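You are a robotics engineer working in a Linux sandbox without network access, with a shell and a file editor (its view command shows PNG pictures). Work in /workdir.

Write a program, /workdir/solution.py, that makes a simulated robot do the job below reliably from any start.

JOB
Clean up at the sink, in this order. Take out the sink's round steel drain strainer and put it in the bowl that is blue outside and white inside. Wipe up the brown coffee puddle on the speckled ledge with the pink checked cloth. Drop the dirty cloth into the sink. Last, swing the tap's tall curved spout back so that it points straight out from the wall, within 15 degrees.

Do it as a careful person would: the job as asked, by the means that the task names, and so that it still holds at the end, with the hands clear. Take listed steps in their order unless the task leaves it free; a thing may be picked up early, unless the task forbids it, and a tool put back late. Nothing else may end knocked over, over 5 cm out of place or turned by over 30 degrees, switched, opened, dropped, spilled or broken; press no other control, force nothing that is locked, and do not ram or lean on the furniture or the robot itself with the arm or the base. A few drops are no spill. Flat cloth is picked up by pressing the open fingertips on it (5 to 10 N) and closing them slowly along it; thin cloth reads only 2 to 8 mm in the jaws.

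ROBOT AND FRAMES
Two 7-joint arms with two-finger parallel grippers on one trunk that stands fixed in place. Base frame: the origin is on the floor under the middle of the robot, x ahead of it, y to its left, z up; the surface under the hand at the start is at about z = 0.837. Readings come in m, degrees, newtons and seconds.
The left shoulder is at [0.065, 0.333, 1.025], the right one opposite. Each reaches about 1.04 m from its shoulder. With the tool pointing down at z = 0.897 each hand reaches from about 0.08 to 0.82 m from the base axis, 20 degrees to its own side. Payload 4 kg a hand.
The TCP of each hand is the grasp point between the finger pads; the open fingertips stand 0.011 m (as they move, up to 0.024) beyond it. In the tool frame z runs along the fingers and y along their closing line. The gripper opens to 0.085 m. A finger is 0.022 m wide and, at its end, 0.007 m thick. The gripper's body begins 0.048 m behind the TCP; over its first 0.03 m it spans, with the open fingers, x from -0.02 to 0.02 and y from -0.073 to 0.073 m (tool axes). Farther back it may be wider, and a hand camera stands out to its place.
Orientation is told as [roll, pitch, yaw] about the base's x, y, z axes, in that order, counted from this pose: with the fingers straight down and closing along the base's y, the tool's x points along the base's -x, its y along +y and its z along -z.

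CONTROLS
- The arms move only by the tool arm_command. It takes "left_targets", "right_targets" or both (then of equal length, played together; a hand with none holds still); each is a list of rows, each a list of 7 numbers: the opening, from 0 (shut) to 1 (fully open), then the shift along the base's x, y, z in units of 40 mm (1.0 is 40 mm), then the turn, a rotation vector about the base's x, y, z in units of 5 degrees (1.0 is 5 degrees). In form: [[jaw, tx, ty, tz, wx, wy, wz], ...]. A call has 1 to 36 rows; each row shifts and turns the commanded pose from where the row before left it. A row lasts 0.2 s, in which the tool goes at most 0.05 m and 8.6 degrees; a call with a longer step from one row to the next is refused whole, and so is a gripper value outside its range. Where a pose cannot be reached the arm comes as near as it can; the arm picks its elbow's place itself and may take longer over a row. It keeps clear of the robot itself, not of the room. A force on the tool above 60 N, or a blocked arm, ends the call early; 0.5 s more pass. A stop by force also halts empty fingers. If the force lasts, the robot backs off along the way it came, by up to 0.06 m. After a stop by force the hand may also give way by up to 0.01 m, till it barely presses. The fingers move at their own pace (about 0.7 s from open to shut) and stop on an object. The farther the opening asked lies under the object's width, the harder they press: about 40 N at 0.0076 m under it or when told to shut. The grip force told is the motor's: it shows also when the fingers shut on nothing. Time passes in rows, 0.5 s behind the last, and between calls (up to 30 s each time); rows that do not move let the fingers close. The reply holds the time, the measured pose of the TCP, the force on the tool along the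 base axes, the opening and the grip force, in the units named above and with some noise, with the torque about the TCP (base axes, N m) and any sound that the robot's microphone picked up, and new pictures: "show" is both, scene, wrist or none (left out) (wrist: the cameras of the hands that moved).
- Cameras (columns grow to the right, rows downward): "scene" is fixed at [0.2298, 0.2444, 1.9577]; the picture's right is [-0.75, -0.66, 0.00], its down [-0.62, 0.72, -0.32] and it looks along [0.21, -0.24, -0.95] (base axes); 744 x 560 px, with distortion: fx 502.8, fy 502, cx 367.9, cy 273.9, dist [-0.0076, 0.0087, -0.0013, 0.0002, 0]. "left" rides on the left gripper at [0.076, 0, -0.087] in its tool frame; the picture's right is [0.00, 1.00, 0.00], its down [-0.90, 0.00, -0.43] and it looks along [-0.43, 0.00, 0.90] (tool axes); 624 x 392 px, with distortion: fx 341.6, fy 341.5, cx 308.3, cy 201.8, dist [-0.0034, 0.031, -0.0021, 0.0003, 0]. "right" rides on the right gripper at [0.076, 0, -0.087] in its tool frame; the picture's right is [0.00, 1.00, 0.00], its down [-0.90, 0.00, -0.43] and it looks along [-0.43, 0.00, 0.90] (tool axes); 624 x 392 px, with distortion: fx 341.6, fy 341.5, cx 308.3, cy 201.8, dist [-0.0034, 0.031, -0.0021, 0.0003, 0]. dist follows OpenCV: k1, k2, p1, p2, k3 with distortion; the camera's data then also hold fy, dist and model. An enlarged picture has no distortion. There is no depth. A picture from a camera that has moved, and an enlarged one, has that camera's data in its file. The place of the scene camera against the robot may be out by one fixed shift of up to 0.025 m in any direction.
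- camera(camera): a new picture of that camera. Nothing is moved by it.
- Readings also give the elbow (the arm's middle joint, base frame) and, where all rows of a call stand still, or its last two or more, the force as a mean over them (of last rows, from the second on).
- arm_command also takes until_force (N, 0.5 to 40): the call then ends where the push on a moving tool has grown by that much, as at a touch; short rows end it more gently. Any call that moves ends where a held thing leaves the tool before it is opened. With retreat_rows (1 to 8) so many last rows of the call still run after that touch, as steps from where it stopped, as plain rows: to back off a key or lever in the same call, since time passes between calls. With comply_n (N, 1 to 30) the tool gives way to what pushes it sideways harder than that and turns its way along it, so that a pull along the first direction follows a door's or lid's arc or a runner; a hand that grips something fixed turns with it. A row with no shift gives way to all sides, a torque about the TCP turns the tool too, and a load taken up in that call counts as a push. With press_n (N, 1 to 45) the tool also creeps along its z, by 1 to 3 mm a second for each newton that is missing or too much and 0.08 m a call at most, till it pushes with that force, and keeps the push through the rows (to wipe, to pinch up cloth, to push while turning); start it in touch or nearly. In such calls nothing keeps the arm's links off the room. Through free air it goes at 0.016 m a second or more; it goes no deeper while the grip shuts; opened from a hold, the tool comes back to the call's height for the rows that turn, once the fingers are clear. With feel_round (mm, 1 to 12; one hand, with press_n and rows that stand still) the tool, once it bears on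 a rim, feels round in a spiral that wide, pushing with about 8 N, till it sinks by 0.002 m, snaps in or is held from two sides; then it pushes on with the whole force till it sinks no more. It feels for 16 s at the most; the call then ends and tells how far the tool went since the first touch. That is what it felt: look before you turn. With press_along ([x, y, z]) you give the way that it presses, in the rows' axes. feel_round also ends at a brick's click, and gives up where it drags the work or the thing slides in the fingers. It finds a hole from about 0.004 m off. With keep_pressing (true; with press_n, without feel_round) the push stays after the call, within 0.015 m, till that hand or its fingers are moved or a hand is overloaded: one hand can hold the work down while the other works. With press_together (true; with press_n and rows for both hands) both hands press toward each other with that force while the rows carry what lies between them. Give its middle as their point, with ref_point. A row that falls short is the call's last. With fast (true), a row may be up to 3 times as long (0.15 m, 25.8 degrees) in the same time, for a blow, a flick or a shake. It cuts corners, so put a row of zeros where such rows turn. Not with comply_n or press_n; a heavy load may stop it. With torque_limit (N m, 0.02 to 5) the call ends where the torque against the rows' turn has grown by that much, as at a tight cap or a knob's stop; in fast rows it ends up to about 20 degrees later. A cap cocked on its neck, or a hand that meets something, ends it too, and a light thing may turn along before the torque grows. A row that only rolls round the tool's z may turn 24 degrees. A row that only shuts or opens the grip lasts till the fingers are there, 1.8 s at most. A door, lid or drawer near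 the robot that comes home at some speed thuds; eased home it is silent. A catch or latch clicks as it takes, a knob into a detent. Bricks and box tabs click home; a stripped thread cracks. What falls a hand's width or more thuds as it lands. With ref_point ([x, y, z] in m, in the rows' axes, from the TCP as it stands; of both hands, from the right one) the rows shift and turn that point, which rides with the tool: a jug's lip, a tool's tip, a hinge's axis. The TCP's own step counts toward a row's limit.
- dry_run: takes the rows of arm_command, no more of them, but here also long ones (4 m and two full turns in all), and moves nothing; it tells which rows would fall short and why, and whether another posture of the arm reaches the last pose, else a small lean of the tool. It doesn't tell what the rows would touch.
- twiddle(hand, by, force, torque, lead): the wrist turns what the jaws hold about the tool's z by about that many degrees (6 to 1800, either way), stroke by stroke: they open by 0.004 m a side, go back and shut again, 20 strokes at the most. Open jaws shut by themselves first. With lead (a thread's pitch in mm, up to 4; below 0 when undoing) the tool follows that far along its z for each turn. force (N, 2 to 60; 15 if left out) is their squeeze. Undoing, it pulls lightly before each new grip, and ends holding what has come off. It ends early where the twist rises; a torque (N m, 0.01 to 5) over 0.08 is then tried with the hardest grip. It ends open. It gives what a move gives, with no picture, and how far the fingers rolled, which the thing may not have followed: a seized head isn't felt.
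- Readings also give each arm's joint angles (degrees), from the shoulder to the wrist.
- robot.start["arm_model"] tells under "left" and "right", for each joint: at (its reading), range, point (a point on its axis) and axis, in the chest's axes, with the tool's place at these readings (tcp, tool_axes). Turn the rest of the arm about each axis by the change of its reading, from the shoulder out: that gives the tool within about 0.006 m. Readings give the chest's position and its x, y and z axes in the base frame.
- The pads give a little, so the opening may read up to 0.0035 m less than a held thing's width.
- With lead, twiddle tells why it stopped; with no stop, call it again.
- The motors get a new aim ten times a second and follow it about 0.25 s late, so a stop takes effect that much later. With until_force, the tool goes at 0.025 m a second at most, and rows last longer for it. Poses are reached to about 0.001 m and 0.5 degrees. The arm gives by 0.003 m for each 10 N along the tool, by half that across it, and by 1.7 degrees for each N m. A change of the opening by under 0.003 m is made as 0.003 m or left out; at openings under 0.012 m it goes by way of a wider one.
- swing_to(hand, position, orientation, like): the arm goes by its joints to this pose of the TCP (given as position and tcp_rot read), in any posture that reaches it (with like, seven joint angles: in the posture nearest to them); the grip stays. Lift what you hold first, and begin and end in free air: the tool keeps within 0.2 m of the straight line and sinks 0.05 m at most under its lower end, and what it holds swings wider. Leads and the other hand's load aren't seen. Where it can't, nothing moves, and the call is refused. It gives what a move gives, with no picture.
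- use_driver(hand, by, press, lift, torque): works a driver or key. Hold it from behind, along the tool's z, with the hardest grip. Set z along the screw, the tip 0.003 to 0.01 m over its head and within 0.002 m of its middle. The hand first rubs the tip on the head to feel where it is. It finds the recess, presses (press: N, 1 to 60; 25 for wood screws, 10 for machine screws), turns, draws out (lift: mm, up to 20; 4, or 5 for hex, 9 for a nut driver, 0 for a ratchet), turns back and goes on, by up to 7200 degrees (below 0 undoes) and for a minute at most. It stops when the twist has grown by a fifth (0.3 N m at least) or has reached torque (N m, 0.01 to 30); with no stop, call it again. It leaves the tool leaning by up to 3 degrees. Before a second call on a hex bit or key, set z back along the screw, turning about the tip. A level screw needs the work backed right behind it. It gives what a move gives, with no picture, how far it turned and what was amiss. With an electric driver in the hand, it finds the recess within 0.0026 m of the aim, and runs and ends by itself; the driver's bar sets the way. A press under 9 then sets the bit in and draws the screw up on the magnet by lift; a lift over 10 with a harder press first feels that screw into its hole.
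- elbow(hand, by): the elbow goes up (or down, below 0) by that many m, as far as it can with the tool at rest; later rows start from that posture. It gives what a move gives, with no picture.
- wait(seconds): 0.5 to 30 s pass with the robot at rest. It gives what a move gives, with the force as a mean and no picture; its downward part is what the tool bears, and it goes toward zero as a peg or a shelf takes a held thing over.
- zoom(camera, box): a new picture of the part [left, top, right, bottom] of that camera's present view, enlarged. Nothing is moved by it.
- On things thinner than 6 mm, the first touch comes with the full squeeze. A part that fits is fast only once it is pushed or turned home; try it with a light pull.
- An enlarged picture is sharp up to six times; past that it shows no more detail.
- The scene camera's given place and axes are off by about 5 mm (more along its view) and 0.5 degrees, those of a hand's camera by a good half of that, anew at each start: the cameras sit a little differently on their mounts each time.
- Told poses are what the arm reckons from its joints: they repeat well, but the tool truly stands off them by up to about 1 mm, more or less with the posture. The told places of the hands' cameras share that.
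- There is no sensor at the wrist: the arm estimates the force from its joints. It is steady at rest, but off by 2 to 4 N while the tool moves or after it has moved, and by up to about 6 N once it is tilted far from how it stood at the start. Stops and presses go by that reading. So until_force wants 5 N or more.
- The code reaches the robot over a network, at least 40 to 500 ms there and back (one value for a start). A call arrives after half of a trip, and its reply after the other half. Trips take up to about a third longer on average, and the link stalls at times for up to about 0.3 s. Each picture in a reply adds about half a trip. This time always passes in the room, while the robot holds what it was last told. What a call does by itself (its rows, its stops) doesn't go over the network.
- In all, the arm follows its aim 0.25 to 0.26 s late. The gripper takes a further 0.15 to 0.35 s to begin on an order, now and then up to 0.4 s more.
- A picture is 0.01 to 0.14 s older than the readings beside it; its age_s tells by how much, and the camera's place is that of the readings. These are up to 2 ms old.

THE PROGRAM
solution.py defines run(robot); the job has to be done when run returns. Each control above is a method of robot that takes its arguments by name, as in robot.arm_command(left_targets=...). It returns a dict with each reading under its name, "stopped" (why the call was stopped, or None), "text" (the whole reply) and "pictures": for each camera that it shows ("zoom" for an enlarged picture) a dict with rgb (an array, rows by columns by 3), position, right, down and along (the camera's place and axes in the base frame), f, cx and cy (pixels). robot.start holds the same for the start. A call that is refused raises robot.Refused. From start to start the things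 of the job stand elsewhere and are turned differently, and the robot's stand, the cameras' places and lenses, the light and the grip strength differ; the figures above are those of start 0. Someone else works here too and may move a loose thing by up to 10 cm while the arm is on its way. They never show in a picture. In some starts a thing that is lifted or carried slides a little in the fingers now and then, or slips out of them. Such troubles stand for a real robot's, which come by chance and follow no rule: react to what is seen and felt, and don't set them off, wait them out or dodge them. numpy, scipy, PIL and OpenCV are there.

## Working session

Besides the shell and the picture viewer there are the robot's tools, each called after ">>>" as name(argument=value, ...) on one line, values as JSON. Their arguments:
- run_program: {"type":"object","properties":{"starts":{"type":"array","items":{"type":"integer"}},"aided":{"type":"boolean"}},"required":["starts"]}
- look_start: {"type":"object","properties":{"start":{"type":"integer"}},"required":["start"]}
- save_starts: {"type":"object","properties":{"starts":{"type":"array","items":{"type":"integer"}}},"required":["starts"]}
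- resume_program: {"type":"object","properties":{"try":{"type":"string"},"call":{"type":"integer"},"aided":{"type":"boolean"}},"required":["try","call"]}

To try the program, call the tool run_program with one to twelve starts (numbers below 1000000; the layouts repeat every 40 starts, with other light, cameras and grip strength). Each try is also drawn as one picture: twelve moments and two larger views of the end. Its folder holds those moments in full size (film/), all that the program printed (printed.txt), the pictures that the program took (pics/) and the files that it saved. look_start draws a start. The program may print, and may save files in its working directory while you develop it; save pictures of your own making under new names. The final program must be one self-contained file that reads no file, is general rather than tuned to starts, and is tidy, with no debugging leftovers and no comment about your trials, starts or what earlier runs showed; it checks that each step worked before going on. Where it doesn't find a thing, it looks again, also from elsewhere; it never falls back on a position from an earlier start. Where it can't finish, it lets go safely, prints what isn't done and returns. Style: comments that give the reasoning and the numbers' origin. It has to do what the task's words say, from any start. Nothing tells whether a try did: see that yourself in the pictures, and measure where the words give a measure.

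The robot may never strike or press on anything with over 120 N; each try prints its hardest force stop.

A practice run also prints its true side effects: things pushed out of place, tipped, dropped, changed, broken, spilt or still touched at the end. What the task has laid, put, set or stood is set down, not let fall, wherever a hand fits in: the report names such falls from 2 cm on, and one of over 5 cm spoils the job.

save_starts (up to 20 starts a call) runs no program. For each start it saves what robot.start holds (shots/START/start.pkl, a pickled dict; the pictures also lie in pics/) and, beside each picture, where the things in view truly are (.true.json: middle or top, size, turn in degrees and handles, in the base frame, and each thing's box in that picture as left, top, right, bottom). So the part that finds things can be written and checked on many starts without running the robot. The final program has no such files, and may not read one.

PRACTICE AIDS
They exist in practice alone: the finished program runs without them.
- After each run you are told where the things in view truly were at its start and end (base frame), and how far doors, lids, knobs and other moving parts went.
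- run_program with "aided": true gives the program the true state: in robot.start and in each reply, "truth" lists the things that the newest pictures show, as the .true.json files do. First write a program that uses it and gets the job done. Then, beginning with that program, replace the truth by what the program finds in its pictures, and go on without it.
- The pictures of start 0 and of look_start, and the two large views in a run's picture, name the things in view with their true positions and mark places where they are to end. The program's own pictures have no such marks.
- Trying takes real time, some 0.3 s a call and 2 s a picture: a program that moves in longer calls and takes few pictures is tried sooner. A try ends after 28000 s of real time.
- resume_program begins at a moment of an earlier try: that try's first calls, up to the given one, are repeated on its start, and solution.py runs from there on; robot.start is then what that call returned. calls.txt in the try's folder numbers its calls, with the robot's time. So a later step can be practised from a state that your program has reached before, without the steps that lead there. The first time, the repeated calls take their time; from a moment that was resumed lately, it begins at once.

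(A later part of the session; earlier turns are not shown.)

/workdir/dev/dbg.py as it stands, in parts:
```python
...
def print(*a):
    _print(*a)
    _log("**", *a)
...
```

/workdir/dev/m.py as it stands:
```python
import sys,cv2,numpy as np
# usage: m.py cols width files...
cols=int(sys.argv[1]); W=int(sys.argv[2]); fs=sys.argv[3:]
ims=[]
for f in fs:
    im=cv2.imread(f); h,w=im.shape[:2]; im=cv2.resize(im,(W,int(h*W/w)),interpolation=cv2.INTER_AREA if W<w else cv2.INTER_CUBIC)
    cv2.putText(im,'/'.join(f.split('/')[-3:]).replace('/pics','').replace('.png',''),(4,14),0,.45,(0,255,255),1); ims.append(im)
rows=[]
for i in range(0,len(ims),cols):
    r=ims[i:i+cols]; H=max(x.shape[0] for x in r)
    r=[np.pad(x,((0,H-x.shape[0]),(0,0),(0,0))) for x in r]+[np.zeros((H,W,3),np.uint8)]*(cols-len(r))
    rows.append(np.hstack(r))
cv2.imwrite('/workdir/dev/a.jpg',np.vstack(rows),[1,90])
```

>>> run_program(starts=[76,77,78,79,80,81,82,83,84,85,86,87])

```text
start 76: the program ran to its end; ended at 132 s after 66 calls; force stops 0; side effects: none; picture: runs/026_start76/film.png
truly, at the start (base frame, m): sink strainer middle [0.843, 0.251, 0.62], turned -78.0 degrees; cereal bowl middle [0.395, -0.323, 0.871], turned -81.0 degrees; checked cloth middle [0.612, 0.163, 0.847], its own corners [[0.541, 0.113, 0.848], [0.537, 0.195, 0.842], [0.537, 0.197, 0.855], [0.534, 0.13, 0.852]], 19% lying open; sink top [0.839, 0.254, 0.643], turned -90.0 degrees; tap spout middle [1.049, 0.253, 1.075], turned to 45.0 degrees (shut 0.0, open 60.0)
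truly, at the end (base frame, m): sink strainer middle [0.394, -0.325, 0.863], turned -133.0 degrees; cereal bowl middle [0.395, -0.323, 0.871], turned -81.0 degrees; checked cloth middle [0.832, 0.247, 0.65], its own corners [[0.763, 0.206, 0.65], [0.77, 0.287, 0.644], [0.768, 0.292, 0.655], [0.756, 0.225, 0.655]], 16% lying open; tap spout middle [1.049, 0.254, 1.075], turned to 5.4 degrees (shut 0.0, open 60.0); tap nozzle middle [0.893, 0.253, 1.047], turned to -0.9 degrees (shut 0.0, open 28.0); tap lever middle [1.009, 0.255, 0.96], turned to 0.0 degrees (shut 0.0, open 90.0); tap hose middle [0.994, 0.255, 1.183], turned to -0.2 degrees (shut 0.0, open 22.0); cleaner spray trigger middle [0.444, -0.821, 1.014], turned to -0.0 degrees (shut 0.0, open 22.0); cleaner spray head middle [0.466, -0.829, 0.953], turned -20.0 degrees; sponge middle [0.364, -0.725, 0.853]; nozzle cap middle [0.489, -0.935, 1.031], turned -110.0 degrees; mug middle [0.362, -0.828, 0.884], turned 70.0 degrees; cleaner spray bottle middle [0.484, -0.835, 0.921], turned -20.0 degrees
truly, parts that move: tap spout turns from 0 (shut) to 60 (open) degrees: 45 at the start, 5.4 to 45 on the way, 5.4 at the end; tap nozzle turns from 0 (shut) to 28 (open) degrees: -0 at the start, -0.9 to -0 on the way, -0.9 at the end; tap hose turns from 0 (shut) to 22 (open) degrees: -0 at the start, -0.2 to -0 on the way, -0.2 at the end; tap lever turns from 0 (shut) to 90 (open) degrees: 0 at the start, 0 to 0 on the way, 0 at the end; top counter drawer slides from 0 (shut) to 380 (open) mm: 0 at the start, 0 to 0 on the way, 0 at the end; middle counter drawer slides from 0 (shut) to 380 (open) mm: 0 at the start, 0 to 0 on the way, 0 at the end; left sink cupboard door turns from 0 (shut) to 80 (open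) degrees: 0 at the start, 0 to 0 on the way, 0 at the end; cleaner spray trigger turns from 0 (shut) to 22 (open) degrees: -0 at the start, -0 to -0 on the way, -0 at the end
Done: find the sink
Done: put the strainer in the bowl
Done: wipe up the puddle
Done: drop the cloth into the sink
Done: swing the spout straight

start 77: the program ran to its end; ended at 153 s after 66 calls; force stops 0; side effects: none; picture: runs/026_start77/film.png
truly, at the start (base frame, m): sink strainer middle [0.793, 0.251, 0.62], turned -78.0 degrees; cereal bowl middle [0.375, -0.198, 0.871], turned -38.0 degrees; checked cloth middle [0.562, 0.163, 0.847], its own corners [[0.491, 0.113, 0.848], [0.487, 0.195, 0.842], [0.487, 0.197, 0.855], [0.484, 0.13, 0.852]], 19% lying open; sink top [0.789, 0.254, 0.643], turned -90.0 degrees; tap spout middle [0.999, 0.253, 1.075], turned to 45.0 degrees (shut 0.0, open 60.0)
truly, at the end (base frame, m): sink strainer middle [0.376, -0.197, 0.863], turned -128.0 degrees; cereal bowl middle [0.375, -0.198, 0.871], turned -38.0 degrees; checked cloth middle [0.784, 0.247, 0.652], its own corners [[0.717, 0.207, 0.648], [0.723, 0.287, 0.644], [0.716, 0.291, 0.655], [0.705, 0.225, 0.651]], 17% lying open; sink top [0.789, 0.254, 0.643], turned -90.0 degrees; tap spout middle [0.999, 0.254, 1.075], turned to 4.2 degrees (shut 0.0, open 60.0); tap nozzle middle [0.843, 0.256, 1.047], turned to -0.8 degrees (shut 0.0, open 28.0); cleaner spray head middle [0.392, -0.742, 0.953], turned -20.0 degrees; cleaner spray trigger middle [0.37, -0.733, 1.014], turned to -0.0 degrees (shut 0.0, open 22.0); tap lever middle [0.959, 0.255, 0.96], turned to 0.0 degrees (shut 0.0, open 90.0); tap hose middle [0.944, 0.257, 1.183], turned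 to -0.1 degrees (shut 0.0, open 22.0); nozzle cap middle [0.415, -0.848, 1.031], turned -110.0 degrees; cleaner spray bottle middle [0.41, -0.748, 0.921], turned -20.0 degrees; mug middle [0.288, -0.741, 0.884], turned 70.0 degrees; sponge middle [0.29, -0.638, 0.853]; washing-up liquid middle [0.415, -0.848, 0.935], turned -110.0 degrees; sink plug middle [0.405, -0.638, 0.851], turned -90.0 degrees
truly, parts that move: tap spout turns from 0 (shut) to 60 (open) degrees: 45 at the start, 4.2 to 45 on the way, 4.2 at the end; cleaner spray trigger turns from 0 (shut) to 22 (open) degrees: -0 at the start, -0 to -0 on the way, -0 at the end; tap nozzle turns from 0 (shut) to 28 (open) degrees: -0 at the start, -0.8 to -0 on the way, -0.8 at the end; tap hose turns from 0 (shut) to 22 (open) degrees: -0 at the start, -0.1 to -0 on the way, -0.1 at the end; tap lever turns from 0 (shut) to 90 (open) degrees: 0 at the start, 0 to 0 on the way, 0 at the end; top counter drawer slides from 0 (shut) to 380 (open) mm: 0 at the start, 0 to 0 on the way, 0 at the end
Done: find the sink
Done: put the strainer in the bowl
Done: wipe up the puddle
Done: drop the cloth into the sink
Done: swing the spout straight

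start 78: the program ran to its end; ended at 127 s after 66 calls; force stops 0; side effects: none; picture: runs/026_start78/film.png
truly, at the start (base frame, m): sink strainer middle [0.793, 0.251, 0.62], turned -78.0 degrees; cereal bowl middle [0.355, 0.061, 0.871], turned -172.0 degrees; checked cloth middle [0.562, 0.163, 0.847], its own corners [[0.491, 0.113, 0.848], [0.487, 0.195, 0.842], [0.487, 0.197, 0.855], [0.484, 0.13, 0.852]], 19% lying open; sink top [0.789, 0.254, 0.643], turned -90.0 degrees; tap spout middle [0.999, 0.253, 1.075], turned to 45.0 degrees (shut 0.0, open 60.0)
truly, at the end (base frame, m): sink strainer middle [0.353, 0.061, 0.863], turned -110.0 degrees; cereal bowl middle [0.355, 0.061, 0.871], turned -172.0 degrees; checked cloth middle [0.785, 0.246, 0.651], its own corners [[0.719, 0.205, 0.65], [0.725, 0.285, 0.646], [0.717, 0.286, 0.655], [0.708, 0.221, 0.655]], 17% lying open; sink top [0.789, 0.254, 0.643], turned -90.0 degrees; tap spout middle [0.999, 0.254, 1.075], turned to 4.1 degrees (shut 0.0, open 60.0); tap nozzle middle [0.843, 0.257, 1.047], turned to -1.1 degrees (shut 0.0, open 28.0); cleaner spray head middle [0.392, -0.681, 0.953], turned -20.0 degrees; cleaner spray trigger middle [0.37, -0.673, 1.014], turned to -0.0 degrees (shut 0.0, open 22.0); nozzle cap middle [0.415, -0.788, 1.031], turned -110.0 degrees; tap lever middle [0.959, 0.256, 0.96], turned to 0.0 degrees (shut 0.0, open 90.0); tap hose middle [0.944, 0.257, 1.183], turned to -0.1 degrees (shut 0.0, open 22.0); cleaner spray bottle middle [0.41, -0.688, 0.921], turned -20.0 degrees; mug middle [0.288, -0.681, 0.884], turned 70.0 degrees; washing-up liquid middle [0.415, -0.788, 0.935], turned -110.0 degrees; sponge middle [0.29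, -0.578, 0.853]; tumbler middle [0.29, -0.795, 0.883], turned -90.0 degrees
truly, parts that move: tap spout turns from 0 (shut) to 60 (open) degrees: 45 at the start, 4.1 to 45 on the way, 4.1 at the end; tap nozzle turns from 0 (shut) to 28 (open) degrees: -0 at the start, -1.1 to -0 on the way, -1.1 at the end; tap hose turns from 0 (shut) to 22 (open) degrees: -0 at the start, -0.1 to -0 on the way, -0.1 at the end; tap lever turns from 0 (shut) to 90 (open) degrees: 0 at the start, 0 to 0 on the way, 0 at the end; cleaner spray trigger turns from 0 (shut) to 22 (open) degrees: -0 at the start, -0 to -0 on the way, -0 at the end
Done: find the sink
Done: put the strainer in the bowl
Done: wipe up the puddle
Done: drop the cloth into the sink
Done: swing the spout straight

start 79: the program ran to its end; ended at 156 s after 66 calls; force stops 0; side effects: none; picture: runs/026_start79/film.png
truly, at the start (base frame, m): sink strainer middle [0.843, 0.251, 0.62], turned -78.0 degrees; cereal bowl middle [0.407, -0.344, 0.871], turned -145.0 degrees; checked cloth middle [0.612, 0.163, 0.847], its own corners [[0.541, 0.113, 0.848], [0.537, 0.195, 0.842], [0.537, 0.197, 0.855], [0.534, 0.13, 0.852]], 19% lying open; sink top [0.839, 0.254, 0.643], turned -90.0 degrees; tap spout middle [1.049, 0.253, 1.075], turned to 45.0 degrees (shut 0.0, open 60.0)
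truly, at the end (base frame, m): sink strainer middle [0.409, -0.343, 0.863], turned -132.0 degrees; cereal bowl middle [0.407, -0.344, 0.871], turned -145.0 degrees; checked cloth middle [0.835, 0.252, 0.65], its own corners [[0.771, 0.208, 0.647], [0.771, 0.288, 0.644], [0.766, 0.292, 0.654], [0.758, 0.225, 0.649]], 17% lying open; tap spout middle [1.049, 0.254, 1.075], turned to 4.0 degrees (shut 0.0, open 60.0); tap nozzle middle [0.893, 0.257, 1.047], turned to -0.7 degrees (shut 0.0, open 28.0); cleaner spray trigger middle [0.42, -0.784, 1.014], turned to -0.0 degrees (shut 0.0, open 22.0); tap lever middle [1.009, 0.256, 0.96], turned to 0.0 degrees (shut 0.0, open 90.0); cleaner spray head middle [0.442, -0.792, 0.953], turned -20.0 degrees; tap hose middle [0.994, 0.257, 1.183], turned to -0.2 degrees (shut 0.0, open 22.0); nozzle cap middle [0.465, -0.899, 1.031], turned -110.0 degrees; sponge middle [0.34, -0.689, 0.853]; mug middle [0.338, -0.792, 0.884], turned 70.0 degrees; cleaner spray bottle middle [0.46, -0.799, 0.921], turned -20.0 degrees; sink plug middle [0.455, -0.689, 0.851], turned -90.0 degrees
truly, parts that move: tap spout turns from 0 (shut) to 60 (open) degrees: 45 at the start, 4 to 45 on the way, 4 at the end; cleaner spray trigger turns from 0 (shut) to 22 (open) degrees: -0 at the start, -0 to -0 on the way, -0 at the end; tap nozzle turns from 0 (shut) to 28 (open) degrees: -0 at the start, -0.7 to -0 on the way, -0.7 at the end; tap hose turns from 0 (shut) to 22 (open) degrees: -0 at the start, -0.2 to -0 on the way, -0.2 at the end; tap lever turns from 0 (shut) to 90 (open) degrees: 0 at the start, 0 to 0 on the way, 0 at the end; top counter drawer slides from 0 (shut) to 380 (open) mm: 0 at the start, 0 to 0 on the way, 0 at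 the end; middle counter drawer slides from 0 (shut) to 380 (open) mm: 0 at the start, 0 to 0 on the way, 0 at the end; left sink cupboard door turns from 0 (shut) to 80 (open) degrees: 0 at the start, 0 to 0 on the way, 0 at the end
Done: find the sink
Done: put the strainer in the bowl
Done: wipe up the puddle
Done: drop the cloth into the sink
Done: swing the spout straight

start 80: the program ran to its end; ended at 131 s after 66 calls; force stops 0; side effects: none; picture: runs/026_start80/film.png
truly, at the start (base frame, m): sink strainer middle [0.793, 0.251, 0.62], turned -78.0 degrees; cereal bowl middle [0.273, -0.178, 0.871], turned 0.0 degrees; checked cloth middle [0.562, 0.163, 0.847], its own corners [[0.491, 0.113, 0.848], [0.487, 0.195, 0.842], [0.487, 0.197, 0.855], [0.484, 0.13, 0.852]], 19% lying open; sink top [0.789, 0.254, 0.643], turned -90.0 degrees; tap spout middle [0.999, 0.253, 1.075], turned to 45.0 degrees (shut 0.0, open 60.0)
truly, at the end (base frame, m): sink strainer middle [0.272, -0.177, 0.863], turned -137.0 degrees; cereal bowl middle [0.273, -0.178, 0.871], turned 0.0 degrees; checked cloth middle [0.785, 0.25, 0.65], its own corners [[0.717, 0.212, 0.65], [0.723, 0.289, 0.646], [0.72, 0.295, 0.656], [0.708, 0.228, 0.656]], 17% lying open; sink top [0.789, 0.254, 0.643], turned -90.0 degrees; tap spout middle [0.999, 0.254, 1.075], turned to 5.1 degrees (shut 0.0, open 60.0); tap nozzle middle [0.843, 0.254, 1.047], turned to -1.1 degrees (shut 0.0, open 28.0); cleaner spray trigger middle [0.37, -0.775, 1.014], turned to -0.0 degrees (shut 0.0, open 22.0); cleaner spray head middle [0.392, -0.784, 0.953], turned -20.0 degrees; tap lever middle [0.959, 0.255, 0.96], turned to 0.0 degrees (shut 0.0, open 90.0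); tap hose middle [0.944, 0.256, 1.183], turned to -0.1 degrees (shut 0.0, open 22.0); nozzle cap middle [0.415, -0.89, 1.031], turned -110.0 degrees; cleaner spray bottle middle [0.41, -0.79, 0.921], turned -20.0 degrees; sponge middle [0.29, -0.68, 0.853]; mug middle [0.288, -0.782, 0.884], turned 70.0 degrees; sink plug middle [0.405, -0.68, 0.851], turned -90.0 degrees; washing-up liquid middle [0.415, -0.89, 0.935], turned -110.0 degrees
truly, parts that move: tap spout turns from 0 (shut) to 60 (open) degrees: 45 at the start, 5.1 to 45 on the way, 5.1 at the end; cleaner spray trigger turns from 0 (shut) to 22 (open) degrees: -0 at the start, -0 to -0 on the way, -0 at the end; tap nozzle turns from 0 (shut) to 28 (open) degrees: -0 at the start, -1.1 to -0 on the way, -1.1 at the end; tap hose turns from 0 (shut) to 22 (open) degrees: -0 at the start, -0.1 to -0 on the way, -0.1 at the end; tap lever turns from 0 (shut) to 90 (open) degrees: 0 at the start, 0 to 0 on the way, 0 at the end; top counter drawer slides from 0 (shut) to 380 (open) mm: 0 at the start, 0 to 0 on the way, 0 at the end; right sink cupboard door turns from 0 (shut) to 100 (open) degrees: 0 at the start, 0 to 0 on the way, 0 at the end; left sink cupboard door turns from 0 (shut) to 80 (open) degrees: 0 at the start, 0 to 0 on the way, 0 at the end
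Done: find the sink
Done: put the strainer in the bowl
Done: wipe up the puddle
Done: drop the cloth into the sink
Done: swing the spout straight

start 81: the program ran to its end; ended at 140 s after 66 calls; force stops 0; side effects: none; picture: runs/026_start81/film.png
truly, at the start (base frame, m): sink strainer middle [0.793, 0.301, 0.62], turned -78.0 degrees; cereal bowl middle [0.361, -0.088, 0.871], turned 107.0 degrees; checked cloth middle [0.562, 0.213, 0.847], its own corners [[0.491, 0.163, 0.848], [0.487, 0.245, 0.842], [0.487, 0.247, 0.855], [0.484, 0.18, 0.852]], 19% lying open; sink top [0.789, 0.304, 0.643], turned -90.0 degrees; tap spout middle [0.999, 0.303, 1.075], turned to 45.0 degrees (shut 0.0, open 60.0)
truly, at the end (base frame, m): sink strainer middle [0.365, -0.087, 0.863], turned -121.0 degrees; cereal bowl middle [0.362, -0.088, 0.871], turned 107.0 degrees; checked cloth middle [0.785, 0.303, 0.651], its own corners [[0.722, 0.255, 0.651], [0.717, 0.324, 0.654], [0.712, 0.333, 0.663], [0.71, 0.27, 0.656]], 16% lying open; sink top [0.789, 0.304, 0.643], turned -90.0 degrees; tap spout middle [0.999, 0.304, 1.075], turned to 3.1 degrees (shut 0.0, open 60.0); tap nozzle middle [0.843, 0.309, 1.047], turned to -0.8 degrees (shut 0.0, open 28.0); cleaner spray head middle [0.392, -0.619, 0.953], turned -20.0 degrees; cleaner spray trigger middle [0.37, -0.61, 1.014], turned to -0.0 degrees (shut 0.0, open 22.0); nozzle cap middle [0.415, -0.725, 1.031], turned -110.0 degrees; tap lever middle [0.959, 0.305, 0.96], turned to 0.0 degrees (shut 0.0, open 90.0); tap hose middle [0.944, 0.308, 1.183], turned to -0.1 degrees (shut 0.0, open 22.0); cleaner spray bottle middle [0.41, -0.625, 0.921], turned -20.0 degrees; washing-up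 liquid middle [0.415, -0.725, 0.935], turned -110.0 degrees; mug middle [0.288, -0.618, 0.884], turned 70.0 degrees; tumbler middle [0.29, -0.732, 0.883], turned -90.0 degrees; sponge middle [0.29, -0.515, 0.853]
truly, parts that move: tap spout turns from 0 (shut) to 60 (open) degrees: 45 at the start, 3.1 to 45 on the way, 3.1 at the end; cleaner spray trigger turns from 0 (shut) to 22 (open) degrees: -0 at the start, -0 to -0 on the way, -0 at the end; tap nozzle turns from 0 (shut) to 28 (open) degrees: -0 at the start, -0.8 to -0 on the way, -0.8 at the end; tap hose turns from 0 (shut) to 22 (open) degrees: -0 at the start, -0.1 to -0 on the way, -0.1 at the end; tap lever turns from 0 (shut) to 90 (open) degrees: 0 at the start, 0 to 0 on the way, 0 at the end; top counter drawer slides from 0 (shut) to 380 (open) mm: 0 at the start, 0 to 0 on the way, 0 at the end
Done: find the sink
Done: put the strainer in the bowl
Done: wipe up the puddle
Done: drop the cloth into the sink
Done: swing the spout straight

start 82: the program ran to its end; ended at 157 s after 66 calls; force stops 0; side effects: none; picture: runs/026_start82/film.png
truly, at the start (base frame, m): sink strainer middle [0.843, 0.301, 0.62], turned -78.0 degrees; cereal bowl middle [0.449, -0.216, 0.871], turned -128.0 degrees; checked cloth middle [0.612, 0.213, 0.847], its own corners [[0.541, 0.163, 0.848], [0.537, 0.245, 0.842], [0.537, 0.247, 0.855], [0.534, 0.18, 0.852]], 19% lying open; sink top [0.839, 0.304, 0.643], turned -90.0 degrees; tap spout middle [1.049, 0.303, 1.075], turned to 45.0 degrees (shut 0.0, open 60.0)
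truly, at the end (base frame, m): sink strainer middle [0.449, -0.216, 0.863], turned -126.0 degrees; cereal bowl middle [0.449, -0.216, 0.871], turned -128.0 degrees; checked cloth middle [0.834, 0.297, 0.651], its own corners [[0.768, 0.255, 0.649], [0.77, 0.334, 0.646], [0.765, 0.336, 0.658], [0.757, 0.27, 0.656]], 17% lying open; sink top [0.839, 0.304, 0.643], turned -90.0 degrees; tap spout middle [1.049, 0.304, 1.075], turned to 5.1 degrees (shut 0.0, open 60.0); tap nozzle middle [0.893, 0.304, 1.047], turned to -0.9 degrees (shut 0.0, open 28.0); cleaner spray trigger middle [0.392, -0.77, 1.014], turned to -0.0 degrees (shut 0.0, open 22.0); cleaner spray head middle [0.414, -0.778, 0.953], turned -20.0 degrees; tap lever middle [1.009, 0.306, 0.96], turned to 0.0 degrees (shut 0.0, open 90.0); tap hose middle [0.994, 0.306, 1.183], turned to -0.1 degrees (shut 0.0, open 22.0); nozzle cap middle [0.437, -0.885, 1.031], turned -110.0 degrees; sponge middle [0.312, -0.675, 0.853]; cleaner spray bottle middle [0.432, -0.785, 0.921], turned -20.0 degrees; mug middle [0.31, -0.778, 0.884], turned 70.0 degrees; sink plug middle [0.427, -0.675, 0.851], turned -90.0 degrees; washing-up liquid middle [0.437, -0.885, 0.935], turned -110.0 degrees
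truly, parts that move: tap spout turns from 0 (shut) to 60 (open) degrees: 45 at the start, 5.1 to 45 on the way, 5.1 at the end; tap nozzle turns from 0 (shut) to 28 (open) degrees: -0 at the start, -0.9 to -0 on the way, -0.9 at the end; tap hose turns from 0 (shut) to 22 (open) degrees: -0 at the start, -0.1 to -0 on the way, -0.1 at the end; tap lever turns from 0 (shut) to 90 (open) degrees: 0 at the start, 0 to 0 on the way, 0 at the end; top counter drawer slides from 0 (shut) to 380 (open) mm: 0 at the start, 0 to 0 on the way, 0 at the end; cleaner spray trigger turns from 0 (shut) to 22 (open) degrees: -0 at the start, -0 to -0 on the way, -0 at the end
Done: find the sink
Done: put the strainer in the bowl
Done: wipe up the puddle
Done: drop the cloth into the sink
Done: swing the spout straight

start 83: the program ran to its end; ended at 144 s after 66 calls; force stops 0; side effects: none; picture: runs/026_start83/film.png
truly, at the start (base frame, m): sink strainer middle [0.793, 0.201, 0.62], turned -78.0 degrees; cereal bowl middle [0.441, -0.149, 0.871], turned 61.0 degrees; checked cloth middle [0.562, 0.113, 0.847], its own corners [[0.491, 0.063, 0.848], [0.487, 0.145, 0.842], [0.487, 0.147, 0.855], [0.484, 0.08, 0.852]], 19% lying open; sink top [0.789, 0.204, 0.643], turned -90.0 degrees; tap spout middle [0.999, 0.203, 1.075], turned to 45.0 degrees (shut 0.0, open 60.0)
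truly, at the end (base frame, m): sink strainer middle [0.443, -0.146, 0.863], turned -119.0 degrees; cereal bowl middle [0.441, -0.149, 0.871], turned 60.0 degrees; checked cloth middle [0.784, 0.196, 0.651], its own corners [[0.715, 0.159, 0.648], [0.724, 0.24, 0.644], [0.719, 0.243, 0.654], [0.705, 0.177, 0.651]], 17% lying open; sink top [0.789, 0.204, 0.643], turned -90.0 degrees; tap spout middle [0.999, 0.204, 1.075], turned to 4.2 degrees (shut 0.0, open 60.0); tap nozzle middle [0.843, 0.206, 1.047], turned to -0.8 degrees (shut 0.0, open 28.0); cleaner spray head middle [0.392, -0.733, 0.953], turned -20.0 degrees; cleaner spray trigger middle [0.37, -0.724, 1.014], turned to -0.0 degrees (shut 0.0, open 22.0); tap lever middle [0.959, 0.205, 0.96], turned to 0.0 degrees (shut 0.0, open 90.0); tap hose middle [0.944, 0.207, 1.183], turned to -0.1 degrees (shut 0.0, open 22.0); nozzle cap middle [0.415, -0.839, 1.031], turned -110.0 degrees; cleaner spray bottle middle [0.41, -0.739, 0.921], turned -20.0 degrees; mug middle [0.288, -0.732, 0.884], turned 70.0 degrees; sponge middle [0.29, -0.629, 0.853]; washing-up liquid middle [0.415, -0.839, 0.935], turned -110.0 degrees; sink plug middle [0.405, -0.629, 0.851], turned -90.0 degrees
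truly, parts that move: tap spout turns from 0 (shut) to 60 (open) degrees: 45 at the start, 4.2 to 45 on the way, 4.2 at the end; tap nozzle turns from 0 (shut) to 28 (open) degrees: -0 at the start, -0.8 to -0 on the way, -0.8 at the end; tap hose turns from 0 (shut) to 22 (open) degrees: -0 at the start, -0.1 to -0 on the way, -0.1 at the end; tap lever turns from 0 (shut) to 90 (open) degrees: 0 at the start, 0 to 0 on the way, 0 at the end; cleaner spray trigger turns from 0 (shut) to 22 (open) degrees: -0 at the start, -0 to -0 on the way, -0 at the end
Done: find the sink
Done: put the strainer in the bowl
Done: wipe up the puddle
Done: drop the cloth into the sink
Done: swing the spout straight

start 84: the program ran to its end; ended at 137 s after 69 calls; force stops 0; side effects: none; picture: runs/026_start84/film.png
truly, at the start (base frame, m): sink strainer middle [0.793, 0.201, 0.62], turned -78.0 degrees; cereal bowl middle [0.325, -0.325, 0.871], turned 83.0 degrees; checked cloth middle [0.562, 0.113, 0.847], its own corners [[0.491, 0.063, 0.848], [0.487, 0.145, 0.842], [0.487, 0.147, 0.855], [0.484, 0.08, 0.852]], 19% lying open; sink top [0.789, 0.204, 0.643], turned -90.0 degrees; tap spout middle [0.999, 0.203, 1.075], turned to 45.0 degrees (shut 0.0, open 60.0)
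truly, at the end (base frame, m): sink strainer middle [0.325, -0.323, 0.863], turned -136.0 degrees; cereal bowl middle [0.325, -0.325, 0.871], turned 83.0 degrees; checked cloth middle [0.784, 0.198, 0.651], its own corners [[0.712, 0.168, 0.649], [0.727, 0.243, 0.644], [0.725, 0.252, 0.655], [0.703, 0.187, 0.653]], 17% lying open; sink top [0.789, 0.204, 0.643], turned -90.0 degrees; tap spout middle [0.999, 0.204, 1.075], turned to 4.4 degrees (shut 0.0, open 60.0); tap nozzle middle [0.843, 0.206, 1.047], turned to -0.8 degrees (shut 0.0, open 28.0); tap lever middle [0.959, 0.206, 0.96], turned to 0.0 degrees (shut 0.0, open 90.0); tap hose middle [0.944, 0.207, 1.183], turned to -0.2 degrees (shut 0.0, open 22.0); cleaner spray trigger middle [0.342, -0.87, 1.014], turned to -0.0 degrees (shut 0.0, open 22.0); cleaner spray head middle [0.364, -0.878, 0.953], turned -20.0 degrees; sponge middle [0.262, -0.775, 0.853]; nozzle cap middle [0.387, -0.985, 1.031], turned -110.0 degrees; cleaner spray bottle middle [0.382, -0.885, 0.921], turned -20.0 degrees; sink plug middle [0.377, -0.775, 0.851], turned -90.0 degrees
truly, parts that move: tap spout turns from 0 (shut) to 60 (open) degrees: 45 at the start, 4.4 to 45 on the way, 4.4 at the end; tap nozzle turns from 0 (shut) to 28 (open) degrees: -0 at the start, -0.8 to -0 on the way, -0.8 at the end; tap hose turns from 0 (shut) to 22 (open) degrees: -0 at the start, -0.2 to -0 on the way, -0.2 at the end; tap lever turns from 0 (shut) to 90 (open) degrees: 0 at the start, 0 to 0 on the way, 0 at the end; top counter drawer slides from 0 (shut) to 380 (open) mm: 0 at the start, 0 to 0 on the way, 0 at the end; middle counter drawer slides from 0 (shut) to 380 (open) mm: 0 at the start, 0 to 0 on the way, 0 at the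 end; right sink cupboard door turns from 0 (shut) to 100 (open) degrees: 0 at the start, 0 to 0 on the way, 0 at the end; left sink cupboard door turns from 0 (shut) to 80 (open) degrees: 0 at the start, 0 to 0 on the way, 0 at the end
Done: find the sink
Done: put the strainer in the bowl
Done: wipe up the puddle
Done: drop the cloth into the sink
Done: swing the spout straight

start 85: the program ran to its end; ended at 134 s after 66 calls; force stops 0; side effects: none; picture: runs/026_start85/film.png
truly, at the start (base frame, m): sink strainer middle [0.793, 0.201, 0.62], turned -78.0 degrees; cereal bowl middle [0.338, -0.38, 0.871], turned 124.0 degrees; checked cloth middle [0.562, 0.113, 0.847], its own corners [[0.491, 0.063, 0.848], [0.487, 0.145, 0.842], [0.487, 0.147, 0.855], [0.484, 0.08, 0.852]], 19% lying open; sink top [0.789, 0.204, 0.643], turned -90.0 degrees; tap spout middle [0.999, 0.203, 1.075], turned to 45.0 degrees (shut 0.0, open 60.0)
truly, at the end (base frame, m): sink strainer middle [0.337, -0.383, 0.863], turned -136.0 degrees; cereal bowl middle [0.338, -0.38, 0.871], turned 124.0 degrees; checked cloth middle [0.782, 0.196, 0.652], its own corners [[0.711, 0.168, 0.649], [0.725, 0.238, 0.646], [0.723, 0.248, 0.656], [0.701, 0.187, 0.655]], 16% lying open; tap spout middle [0.999, 0.204, 1.075], turned to 5.0 degrees (shut 0.0, open 60.0); tap nozzle middle [0.843, 0.204, 1.047], turned to -0.8 degrees (shut 0.0, open 28.0); tap lever middle [0.959, 0.205, 0.96], turned to 0.0 degrees (shut 0.0, open 90.0); tap hose middle [0.944, 0.206, 1.183], turned to -0.2 degrees (shut 0.0, open 22.0); cleaner spray trigger middle [0.37, -0.84, 1.014], turned to -0.0 degrees (shut 0.0, open 22.0); cleaner spray head middle [0.392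, -0.849, 0.953], turned -20.0 degrees; nozzle cap middle [0.415, -0.955, 1.031], turned -110.0 degrees; sponge middle [0.29, -0.745, 0.853]; cleaner spray bottle middle [0.41, -0.855, 0.921], turned -20.0 degrees; sink plug middle [0.405, -0.745, 0.851], turned -90.0 degrees; mug middle [0.288, -0.848, 0.884], turned 70.0 degrees
truly, parts that move: tap spout turns from 0 (shut) to 60 (open) degrees: 45 at the start, 5 to 45 on the way, 5 at the end; cleaner spray trigger turns from 0 (shut) to 22 (open) degrees: -0 at the start, -0 to -0 on the way, -0 at the end; tap nozzle turns from 0 (shut) to 28 (open) degrees: -0 at the start, -0.8 to -0 on the way, -0.8 at the end; tap hose turns from 0 (shut) to 22 (open) degrees: -0 at the start, -0.2 to -0 on the way, -0.2 at the end; tap lever turns from 0 (shut) to 90 (open) degrees: 0 at the start, 0 to 0 on the way, 0 at the end; top counter drawer slides from 0 (shut) to 380 (open) mm: 0 at the start, 0 to 0 on the way, 0 at the end
Done: find the sink
Done: put the strainer in the bowl
Done: wipe up the puddle
Done: drop the cloth into the sink
Done: swing the spout straight

start 86: the program ran to its end; ended at 133 s after 66 calls; force stops 0; side effects: none; picture: runs/026_start86/film.png
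truly, at the start (base frame, m): sink strainer middle [0.793, 0.251, 0.62], turned -78.0 degrees; cereal bowl middle [0.404, -0.152, 0.871], turned -103.0 degrees; checked cloth middle [0.562, 0.163, 0.847], its own corners [[0.491, 0.113, 0.848], [0.487, 0.195, 0.842], [0.487, 0.197, 0.855], [0.484, 0.13, 0.852]], 19% lying open; sink top [0.789, 0.254, 0.643], turned -90.0 degrees; tap spout middle [0.999, 0.253, 1.075], turned to 45.0 degrees (shut 0.0, open 60.0)
truly, at the end (base frame, m): sink strainer middle [0.407, -0.149, 0.863], turned -121.0 degrees; cereal bowl middle [0.405, -0.151, 0.871], turned -103.0 degrees; checked cloth middle [0.785, 0.255, 0.65], its own corners [[0.722, 0.211, 0.65], [0.721, 0.29, 0.645], [0.713, 0.29, 0.658], [0.71, 0.225, 0.653]], 17% lying open; sink top [0.789, 0.254, 0.643], turned -90.0 degrees; tap spout middle [0.999, 0.254, 1.075], turned to 3.5 degrees (shut 0.0, open 60.0); tap nozzle middle [0.843, 0.258, 1.047], turned to -0.7 degrees (shut 0.0, open 28.0); cleaner spray head middle [0.392, -0.64, 0.953], turned -20.0 degrees; cleaner spray trigger middle [0.37, -0.632, 1.014], turned to -0.0 degrees (shut 0.0, open 22.0); nozzle cap middle [0.415, -0.747, 1.031], turned -110.0 degrees; tap lever middle [0.959, 0.256, 0.96], turned to 0.0 degrees (shut 0.0, open 90.0); tap hose middle [0.944, 0.258, 1.183], turned to -0.1 degrees (shut 0.0, open 22.0); cleaner spray bottle middle [0.41, -0.647, 0.921], turned -20.0 degrees; mug middle [0.288, -0.64, 0.884], turned 70.0 degrees; washing-up liquid middle [0.415, -0.747, 0.935], turned -110.0 degrees; tumbler middle [0.29, -0.754, 0.883], turned -90.0 degrees; sponge middle [0.29, -0.537, 0.853]
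truly, parts that move: tap spout turns from 0 (shut) to 60 (open) degrees: 45 at the start, 3.5 to 45 on the way, 3.5 at the end; tap nozzle turns from 0 (shut) to 28 (open) degrees: -0 at the start, -0.7 to -0 on the way, -0.7 at the end; tap hose turns from 0 (shut) to 22 (open) degrees: -0 at the start, -0.1 to -0 on the way, -0.1 at the end; tap lever turns from 0 (shut) to 90 (open) degrees: 0 at the start, 0 to 0 on the way, 0 at the end; top counter drawer slides from 0 (shut) to 380 (open) mm: 0 at the start, 0 to 0 on the way, 0 at the end; cleaner spray trigger turns from 0 (shut) to 22 (open) degrees: -0 at the start, -0 to -0 on the way, -0 at the end
Done: find the sink
Done: put the strainer in the bowl
Done: wipe up the puddle
Done: drop the cloth into the sink
Done: swing the spout straight

start 87: the program ran to its end; ended at 137 s after 66 calls; force stops 0; side effects: none; picture: runs/026_start87/film.png
truly, at the start (base frame, m): sink strainer middle [0.793, 0.201, 0.62], turned -78.0 degrees; cereal bowl middle [0.342, -0.074, 0.871], turned -50.0 degrees; checked cloth middle [0.562, 0.113, 0.847], its own corners [[0.491, 0.063, 0.848], [0.487, 0.145, 0.842], [0.487, 0.147, 0.855], [0.484, 0.08, 0.852]], 19% lying open; sink top [0.789, 0.204, 0.643], turned -90.0 degrees; tap spout middle [0.999, 0.203, 1.075], turned to 45.0 degrees (shut 0.0, open 60.0)
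truly, at the end (base frame, m): sink strainer middle [0.344, -0.076, 0.863], turned -122.0 degrees; cereal bowl middle [0.342, -0.074, 0.871], turned -50.0 degrees; checked cloth middle [0.781, 0.196, 0.653], its own corners [[0.709, 0.169, 0.649], [0.72, 0.233, 0.646], [0.723, 0.248, 0.658], [0.701, 0.189, 0.657]], 16% lying open; sink top [0.789, 0.204, 0.643], turned -90.0 degrees; tap spout middle [0.999, 0.204, 1.075], turned to 5.3 degrees (shut 0.0, open 60.0); tap nozzle middle [0.843, 0.203, 1.047], turned to -1.0 degrees (shut 0.0, open 28.0); cleaner spray trigger middle [0.37, -0.788, 1.014], turned to -0.0 degrees (shut 0.0, open 22.0); cleaner spray head middle [0.392, -0.797, 0.953], turned -20.0 degrees; tap lever middle [0.959, 0.205, 0.96], turned to 0.0 degrees (shut 0.0, open 90.0); tap hose middle [0.944, 0.206, 1.183], turned to -0.1 degrees (shut 0.0, open 22.0); nozzle cap middle [0.415, -0.903, 1.031], turned -110.0 degrees; sponge middle [0.29, -0.693, 0.853]; cleaner spray bottle middle [0.41, -0.803, 0.921], turned -20.0 degrees; mug middle [0.288, -0.796, 0.884], turned 70.0 degrees; sink plug middle [0.405, -0.693, 0.851], turned -90.0 degrees
truly, parts that move: tap spout turns from 0 (shut) to 60 (open) degrees: 45 at the start, 5.3 to 45 on the way, 5.3 at the end; tap nozzle turns from 0 (shut) to 28 (open) degrees: -0 at the start, -1 to -0 on the way, -1 at the end; tap hose turns from 0 (shut) to 22 (open) degrees: -0 at the start, -0.1 to -0 on the way, -0.1 at the end; tap lever turns from 0 (shut) to 90 (open) degrees: 0 at the start, 0 to 0 on the way, 0 at the end; top counter drawer slides from 0 (shut) to 380 (open) mm: 0 at the start, 0 to 0 on the way, 0 at the end; right sink cupboard door turns from 0 (shut) to 100 (open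) degrees: 0 at the start, 0 to 0 on the way, 0 at the end; left sink cupboard door turns from 0 (shut) to 80 (open) degrees: 0 at the start, 0 to 0 on the way, 0 at the end; cleaner spray trigger turns from 0 (shut) to 22 (open) degrees: -0 at the start, -0 to -0 on the way, -0 at the end
Done: find the sink
Done: put the strainer in the bowl
Done: wipe up the puddle
Done: drop the cloth into the sink
Done: swing the spout straight
```

```bash
cd /workdir; ls runs/026_start76/pics | grep png | tr '\n' ' '; ls runs/026_start76/film; python3 - <<'E'
import glob,cv2,numpy as np,os
rows=[]
tiles=[]
for s in range(76,88):
    d=f'runs/026_start{s}/pics'
    rs=sorted(glob.glob(d+'/*_right.png'))[1:]
    zs=[]
    for r in rs:
        n=int(os.path.basename(r)[:3]); z=f'{d}/{n+1:03d}_zoom.png'
        if os.path.exists(z): zs.append(z)
    print(s,[os.path.basename(z) for z in zs])
    pair=[]
    for z,t in ((zs[0],'before'),(zs[-1],'after')):
        im=cv2.resize(cv2.imread(z),(266,230),interpolation=cv2.INTER_AREA); cv2.putText(im,f'{s} {t}',(4,16),0,.55,(255,0,0),2); pair.append(im)
    tiles.append(np.hstack(pair))
cv2.imwrite('dev/a.jpg',np.vstack([np.hstack(tiles[i:i+3]) for i in range(0,12,3)]),[1,92])
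E
```

```text
000_left.png 000_right.png 000_scene.png 002_scene.png 005_left.png 007_left.png 009_left.png 010_zoom.png 013_left.png 014_zoom.png 020_scene.png 023_left.png 030_left.png 031_zoom.png 032_scene.png 034_left.png 044_right.png 045_zoom.png 057_right.png 058_zoom.png 065_left.png 069_left.png 071_left.png 080_left.png 082_left.png 00_0s.png
01_13s.png
02_26s.png
03_30s.png
04_41s.png
05_51s.png
06_68s.png
07_86s.png
08_100s.png
09_105s.png
10_119s.png
11_132s.png
76 ['045_zoom.png', '058_zoom.png']
77 ['047_zoom.png', '061_zoom.png']
78 ['044_zoom.png', '058_zoom.png']
79 ['047_zoom.png', '061_zoom.png']
80 ['044_zoom.png', '058_zoom.png']
81 ['046_zoom.png', '059_zoom.png']
82 ['047_zoom.png', '061_zoom.png']
83 ['047_zoom.png', '060_zoom.png']
84 ['049_zoom.png', '062_zoom.png']
85 ['045_zoom.png', '058_zoom.png']
86 ['045_zoom.png', '058_zoom.png']
87 ['046_zoom.png', '059_zoom.png']
```

View /workdir/dev/a.jpg

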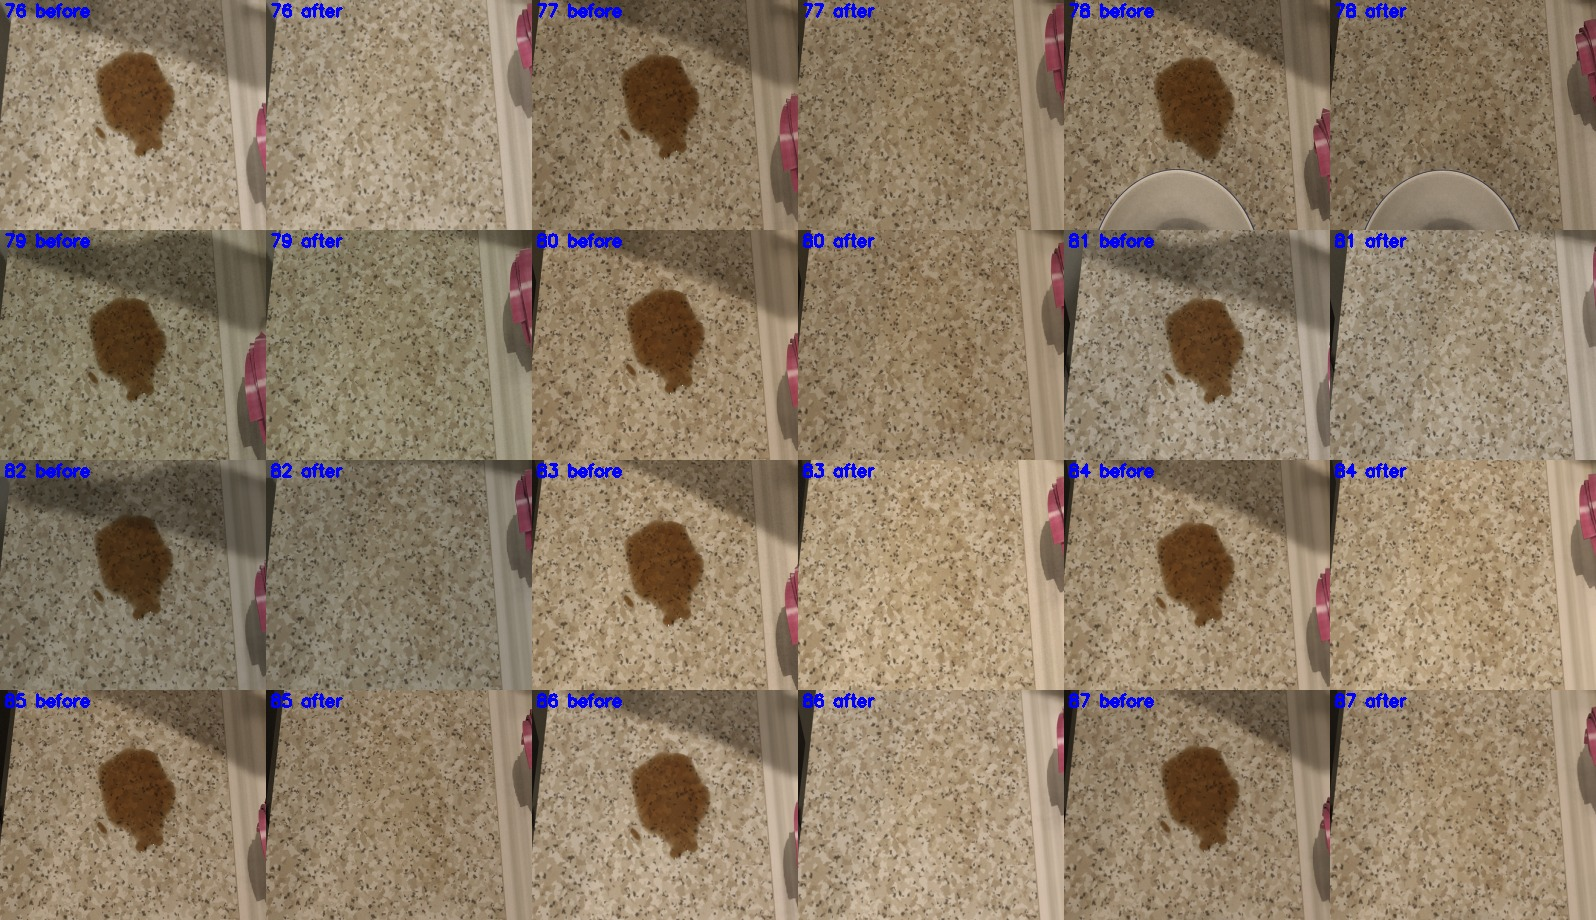

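View /workdir/runs/026_start78/film.png

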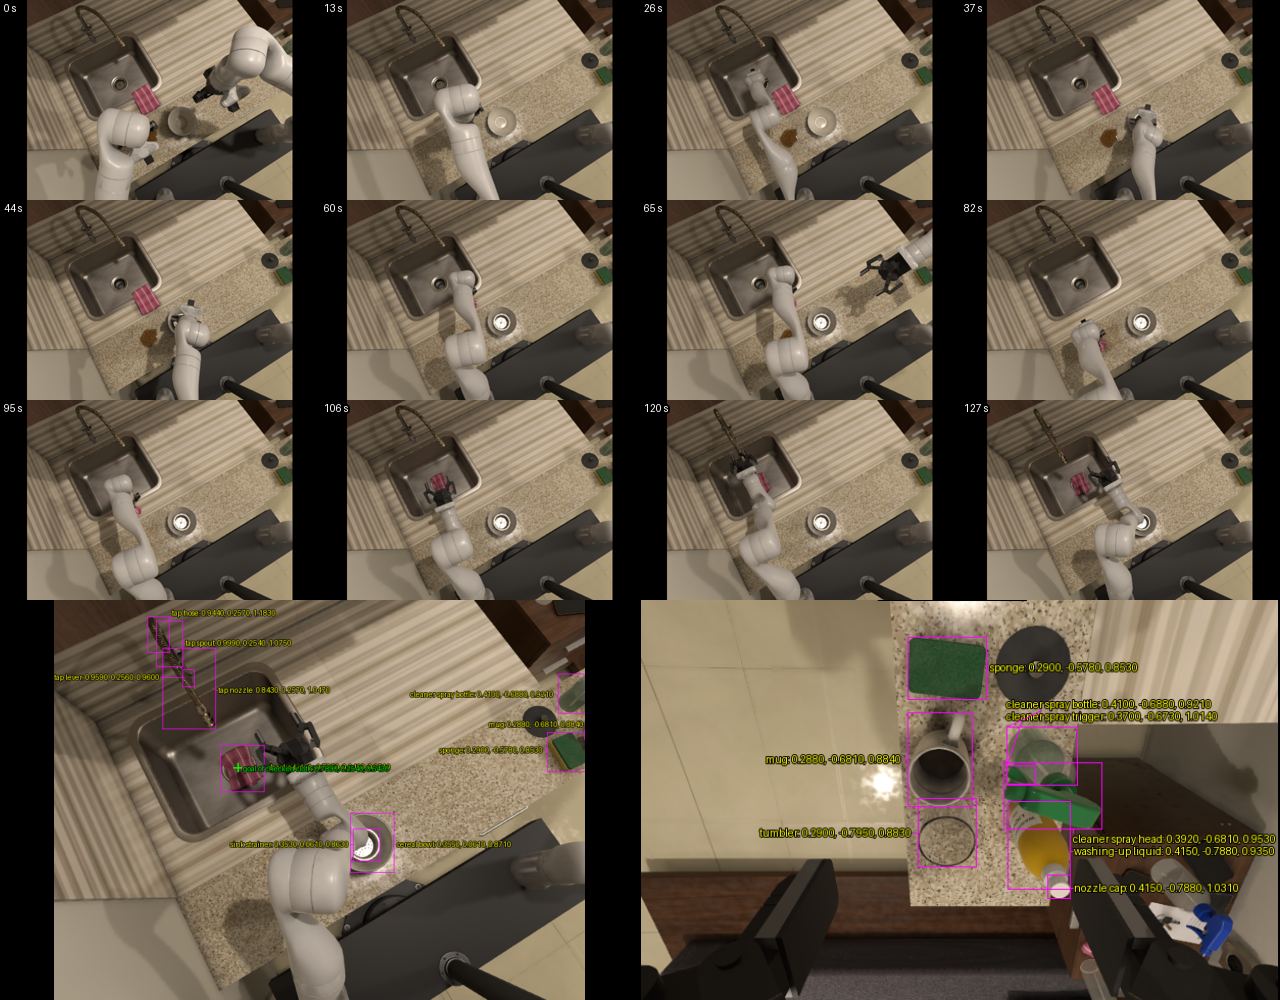

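```bash
cd /workdir; cp solution.py dev/final_026.py; sed -n 1,45p runs/026_start84/calls.txt | cut -c1-220; echo; sed -n 8,32p runs/026_start85/calls.txt | cut -c1-220
```

```text
1 4.3 s arm_command
2 4.4 s camera
3 14.3 s swing_to
4 14.3 s camera
5 16.5 s arm_command
6 16.6 s camera
7 19.1 s arm_command
8 19.1 s camera
9 20.7 s arm_command
10 20.8 s camera
11 21.9 s zoom
12 22.1 s zoom
13 26.1 s arm_command
14 26.1 s camera
15 26.2 s zoom
16 27.4 s arm_command
17 31.0 s arm_command
18 32.5 s arm_command
19 34.5 s arm_command
20 34.6 s camera
21 40.5 s arm_command
22 40.6 s camera
23 43.2 s arm_command
24 45.7 s arm_command
25 46.8 s arm_command
26 48.2 s arm_command
27 49.8 s arm_command
28 49.8 s camera
29 50.3 s zoom
30 50.5 s camera
31 54.2 s arm_command
32 54.2 s camera
33 55.9 s arm_command
34 58.3 s arm_command
35 59.6 s arm_command
36 67.7 s arm_command
37 69.3 s arm_command
38 73.4 s arm_command
39 73.5 s camera
40 73.8 s zoom
41 77.0 s arm_command
42 80.0 s arm_command
43 82.0 s arm_command
44 83.2 s arm_command
45 91.0 s arm_command

8 18.0 s camera
9 19.3 s zoom
10 22.1 s arm_command
11 22.2 s camera
12 22.3 s zoom
13 23.5 s arm_command
14 27.1 s arm_command
15 28.4 s arm_command
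16 30.4 s arm_command
17 30.5 s camera
18 36.8 s arm_command
19 36.9 s camera
20 39.5 s arm_command
21 42.0 s arm_command
22 43.2 s arm_command
23 44.5 s arm_command
24 46.1 s arm_command
25 46.2 s camera
26 46.6 s zoom
27 46.9 s camera
28 50.6 s arm_command
29 50.7 s camera
30 52.3 s arm_command
31 54.9 s arm_command
32 56.1 s arm_command
```

```bash
cd /workdir; ls runs/026_start84/pics | grep png | head -14 | tr '\n' ' '; python3 dev/m.py 4 400 $(ls runs/026_start84/pics/*.png | sed -n 4,11p); python3 - <<'E'
import glob,json,os
# where the left camera stood in the picture after the set-down / before: slide shows up in pictures; list pics
for s in range(76,88):
    fs=sorted(glob.glob(f'runs/026_start{s}/pics/*.png'))
    print(s,' '.join(os.path.basename(f)[:-4] for f in fs[3:16]))
E
```

```text
000_left.png 000_right.png 000_scene.png 002_scene.png 005_left.png 007_left.png 009_left.png 012_left.png 013_zoom.png 014_zoom.png 017_left.png 018_zoom.png 024_scene.png 027_left.png 76 002_scene 005_left 007_left 009_left 010_zoom 013_left 014_zoom 020_scene 023_left 030_left 031_zoom 032_scene 034_left
77 002_scene 005_left 007_left 010_left 011_zoom 014_left 015_zoom 021_scene 024_left 031_left 033_zoom 034_scene 036_left
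78 002_scene 005_left 007_left 009_left 010_zoom 013_left 014_zoom 020_scene 022_left 030_left 031_zoom 032_scene 034_left
79 002_scene 005_left 007_left 010_left 011_zoom 014_left 015_zoom 021_scene 024_left 032_left 033_zoom 034_scene 036_left
80 002_scene 005_left 007_left 009_left 010_zoom 013_left 014_zoom 020_scene 023_left 030_left 031_zoom 032_scene 034_left
81 002_scene 005_left 007_left 009_left 010_zoom 013_left 014_zoom 020_scene 023_left 030_left 031_zoom 033_scene 035_left
82 002_scene 005_left 007_left 010_left 011_zoom 014_left 015_zoom 021_scene 024_left 032_left 033_zoom 034_scene 036_left
83 002_scene 005_left 007_left 010_left 011_zoom 014_left 015_zoom 021_scene 024_left 031_left 032_zoom 034_scene 036_left
84 002_scene 005_left 007_left 009_left 012_left 013_zoom 014_zoom 017_left 018_zoom 024_scene 027_left 034_left 035_zoom
85 002_scene 005_left 007_left 009_left 010_zoom 013_left 014_zoom 020_scene 023_left 030_left 031_zoom 032_scene 034_left
86 002_scene 005_left 007_left 009_left 010_zoom 013_left 014_zoom 020_scene 023_left 030_left 031_zoom 032_scene 034_left
87 002_scene 005_left 007_left 009_left 010_zoom 013_left 014_zoom 020_scene 023_left 030_left 031_zoom 033_scene 035_left
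```

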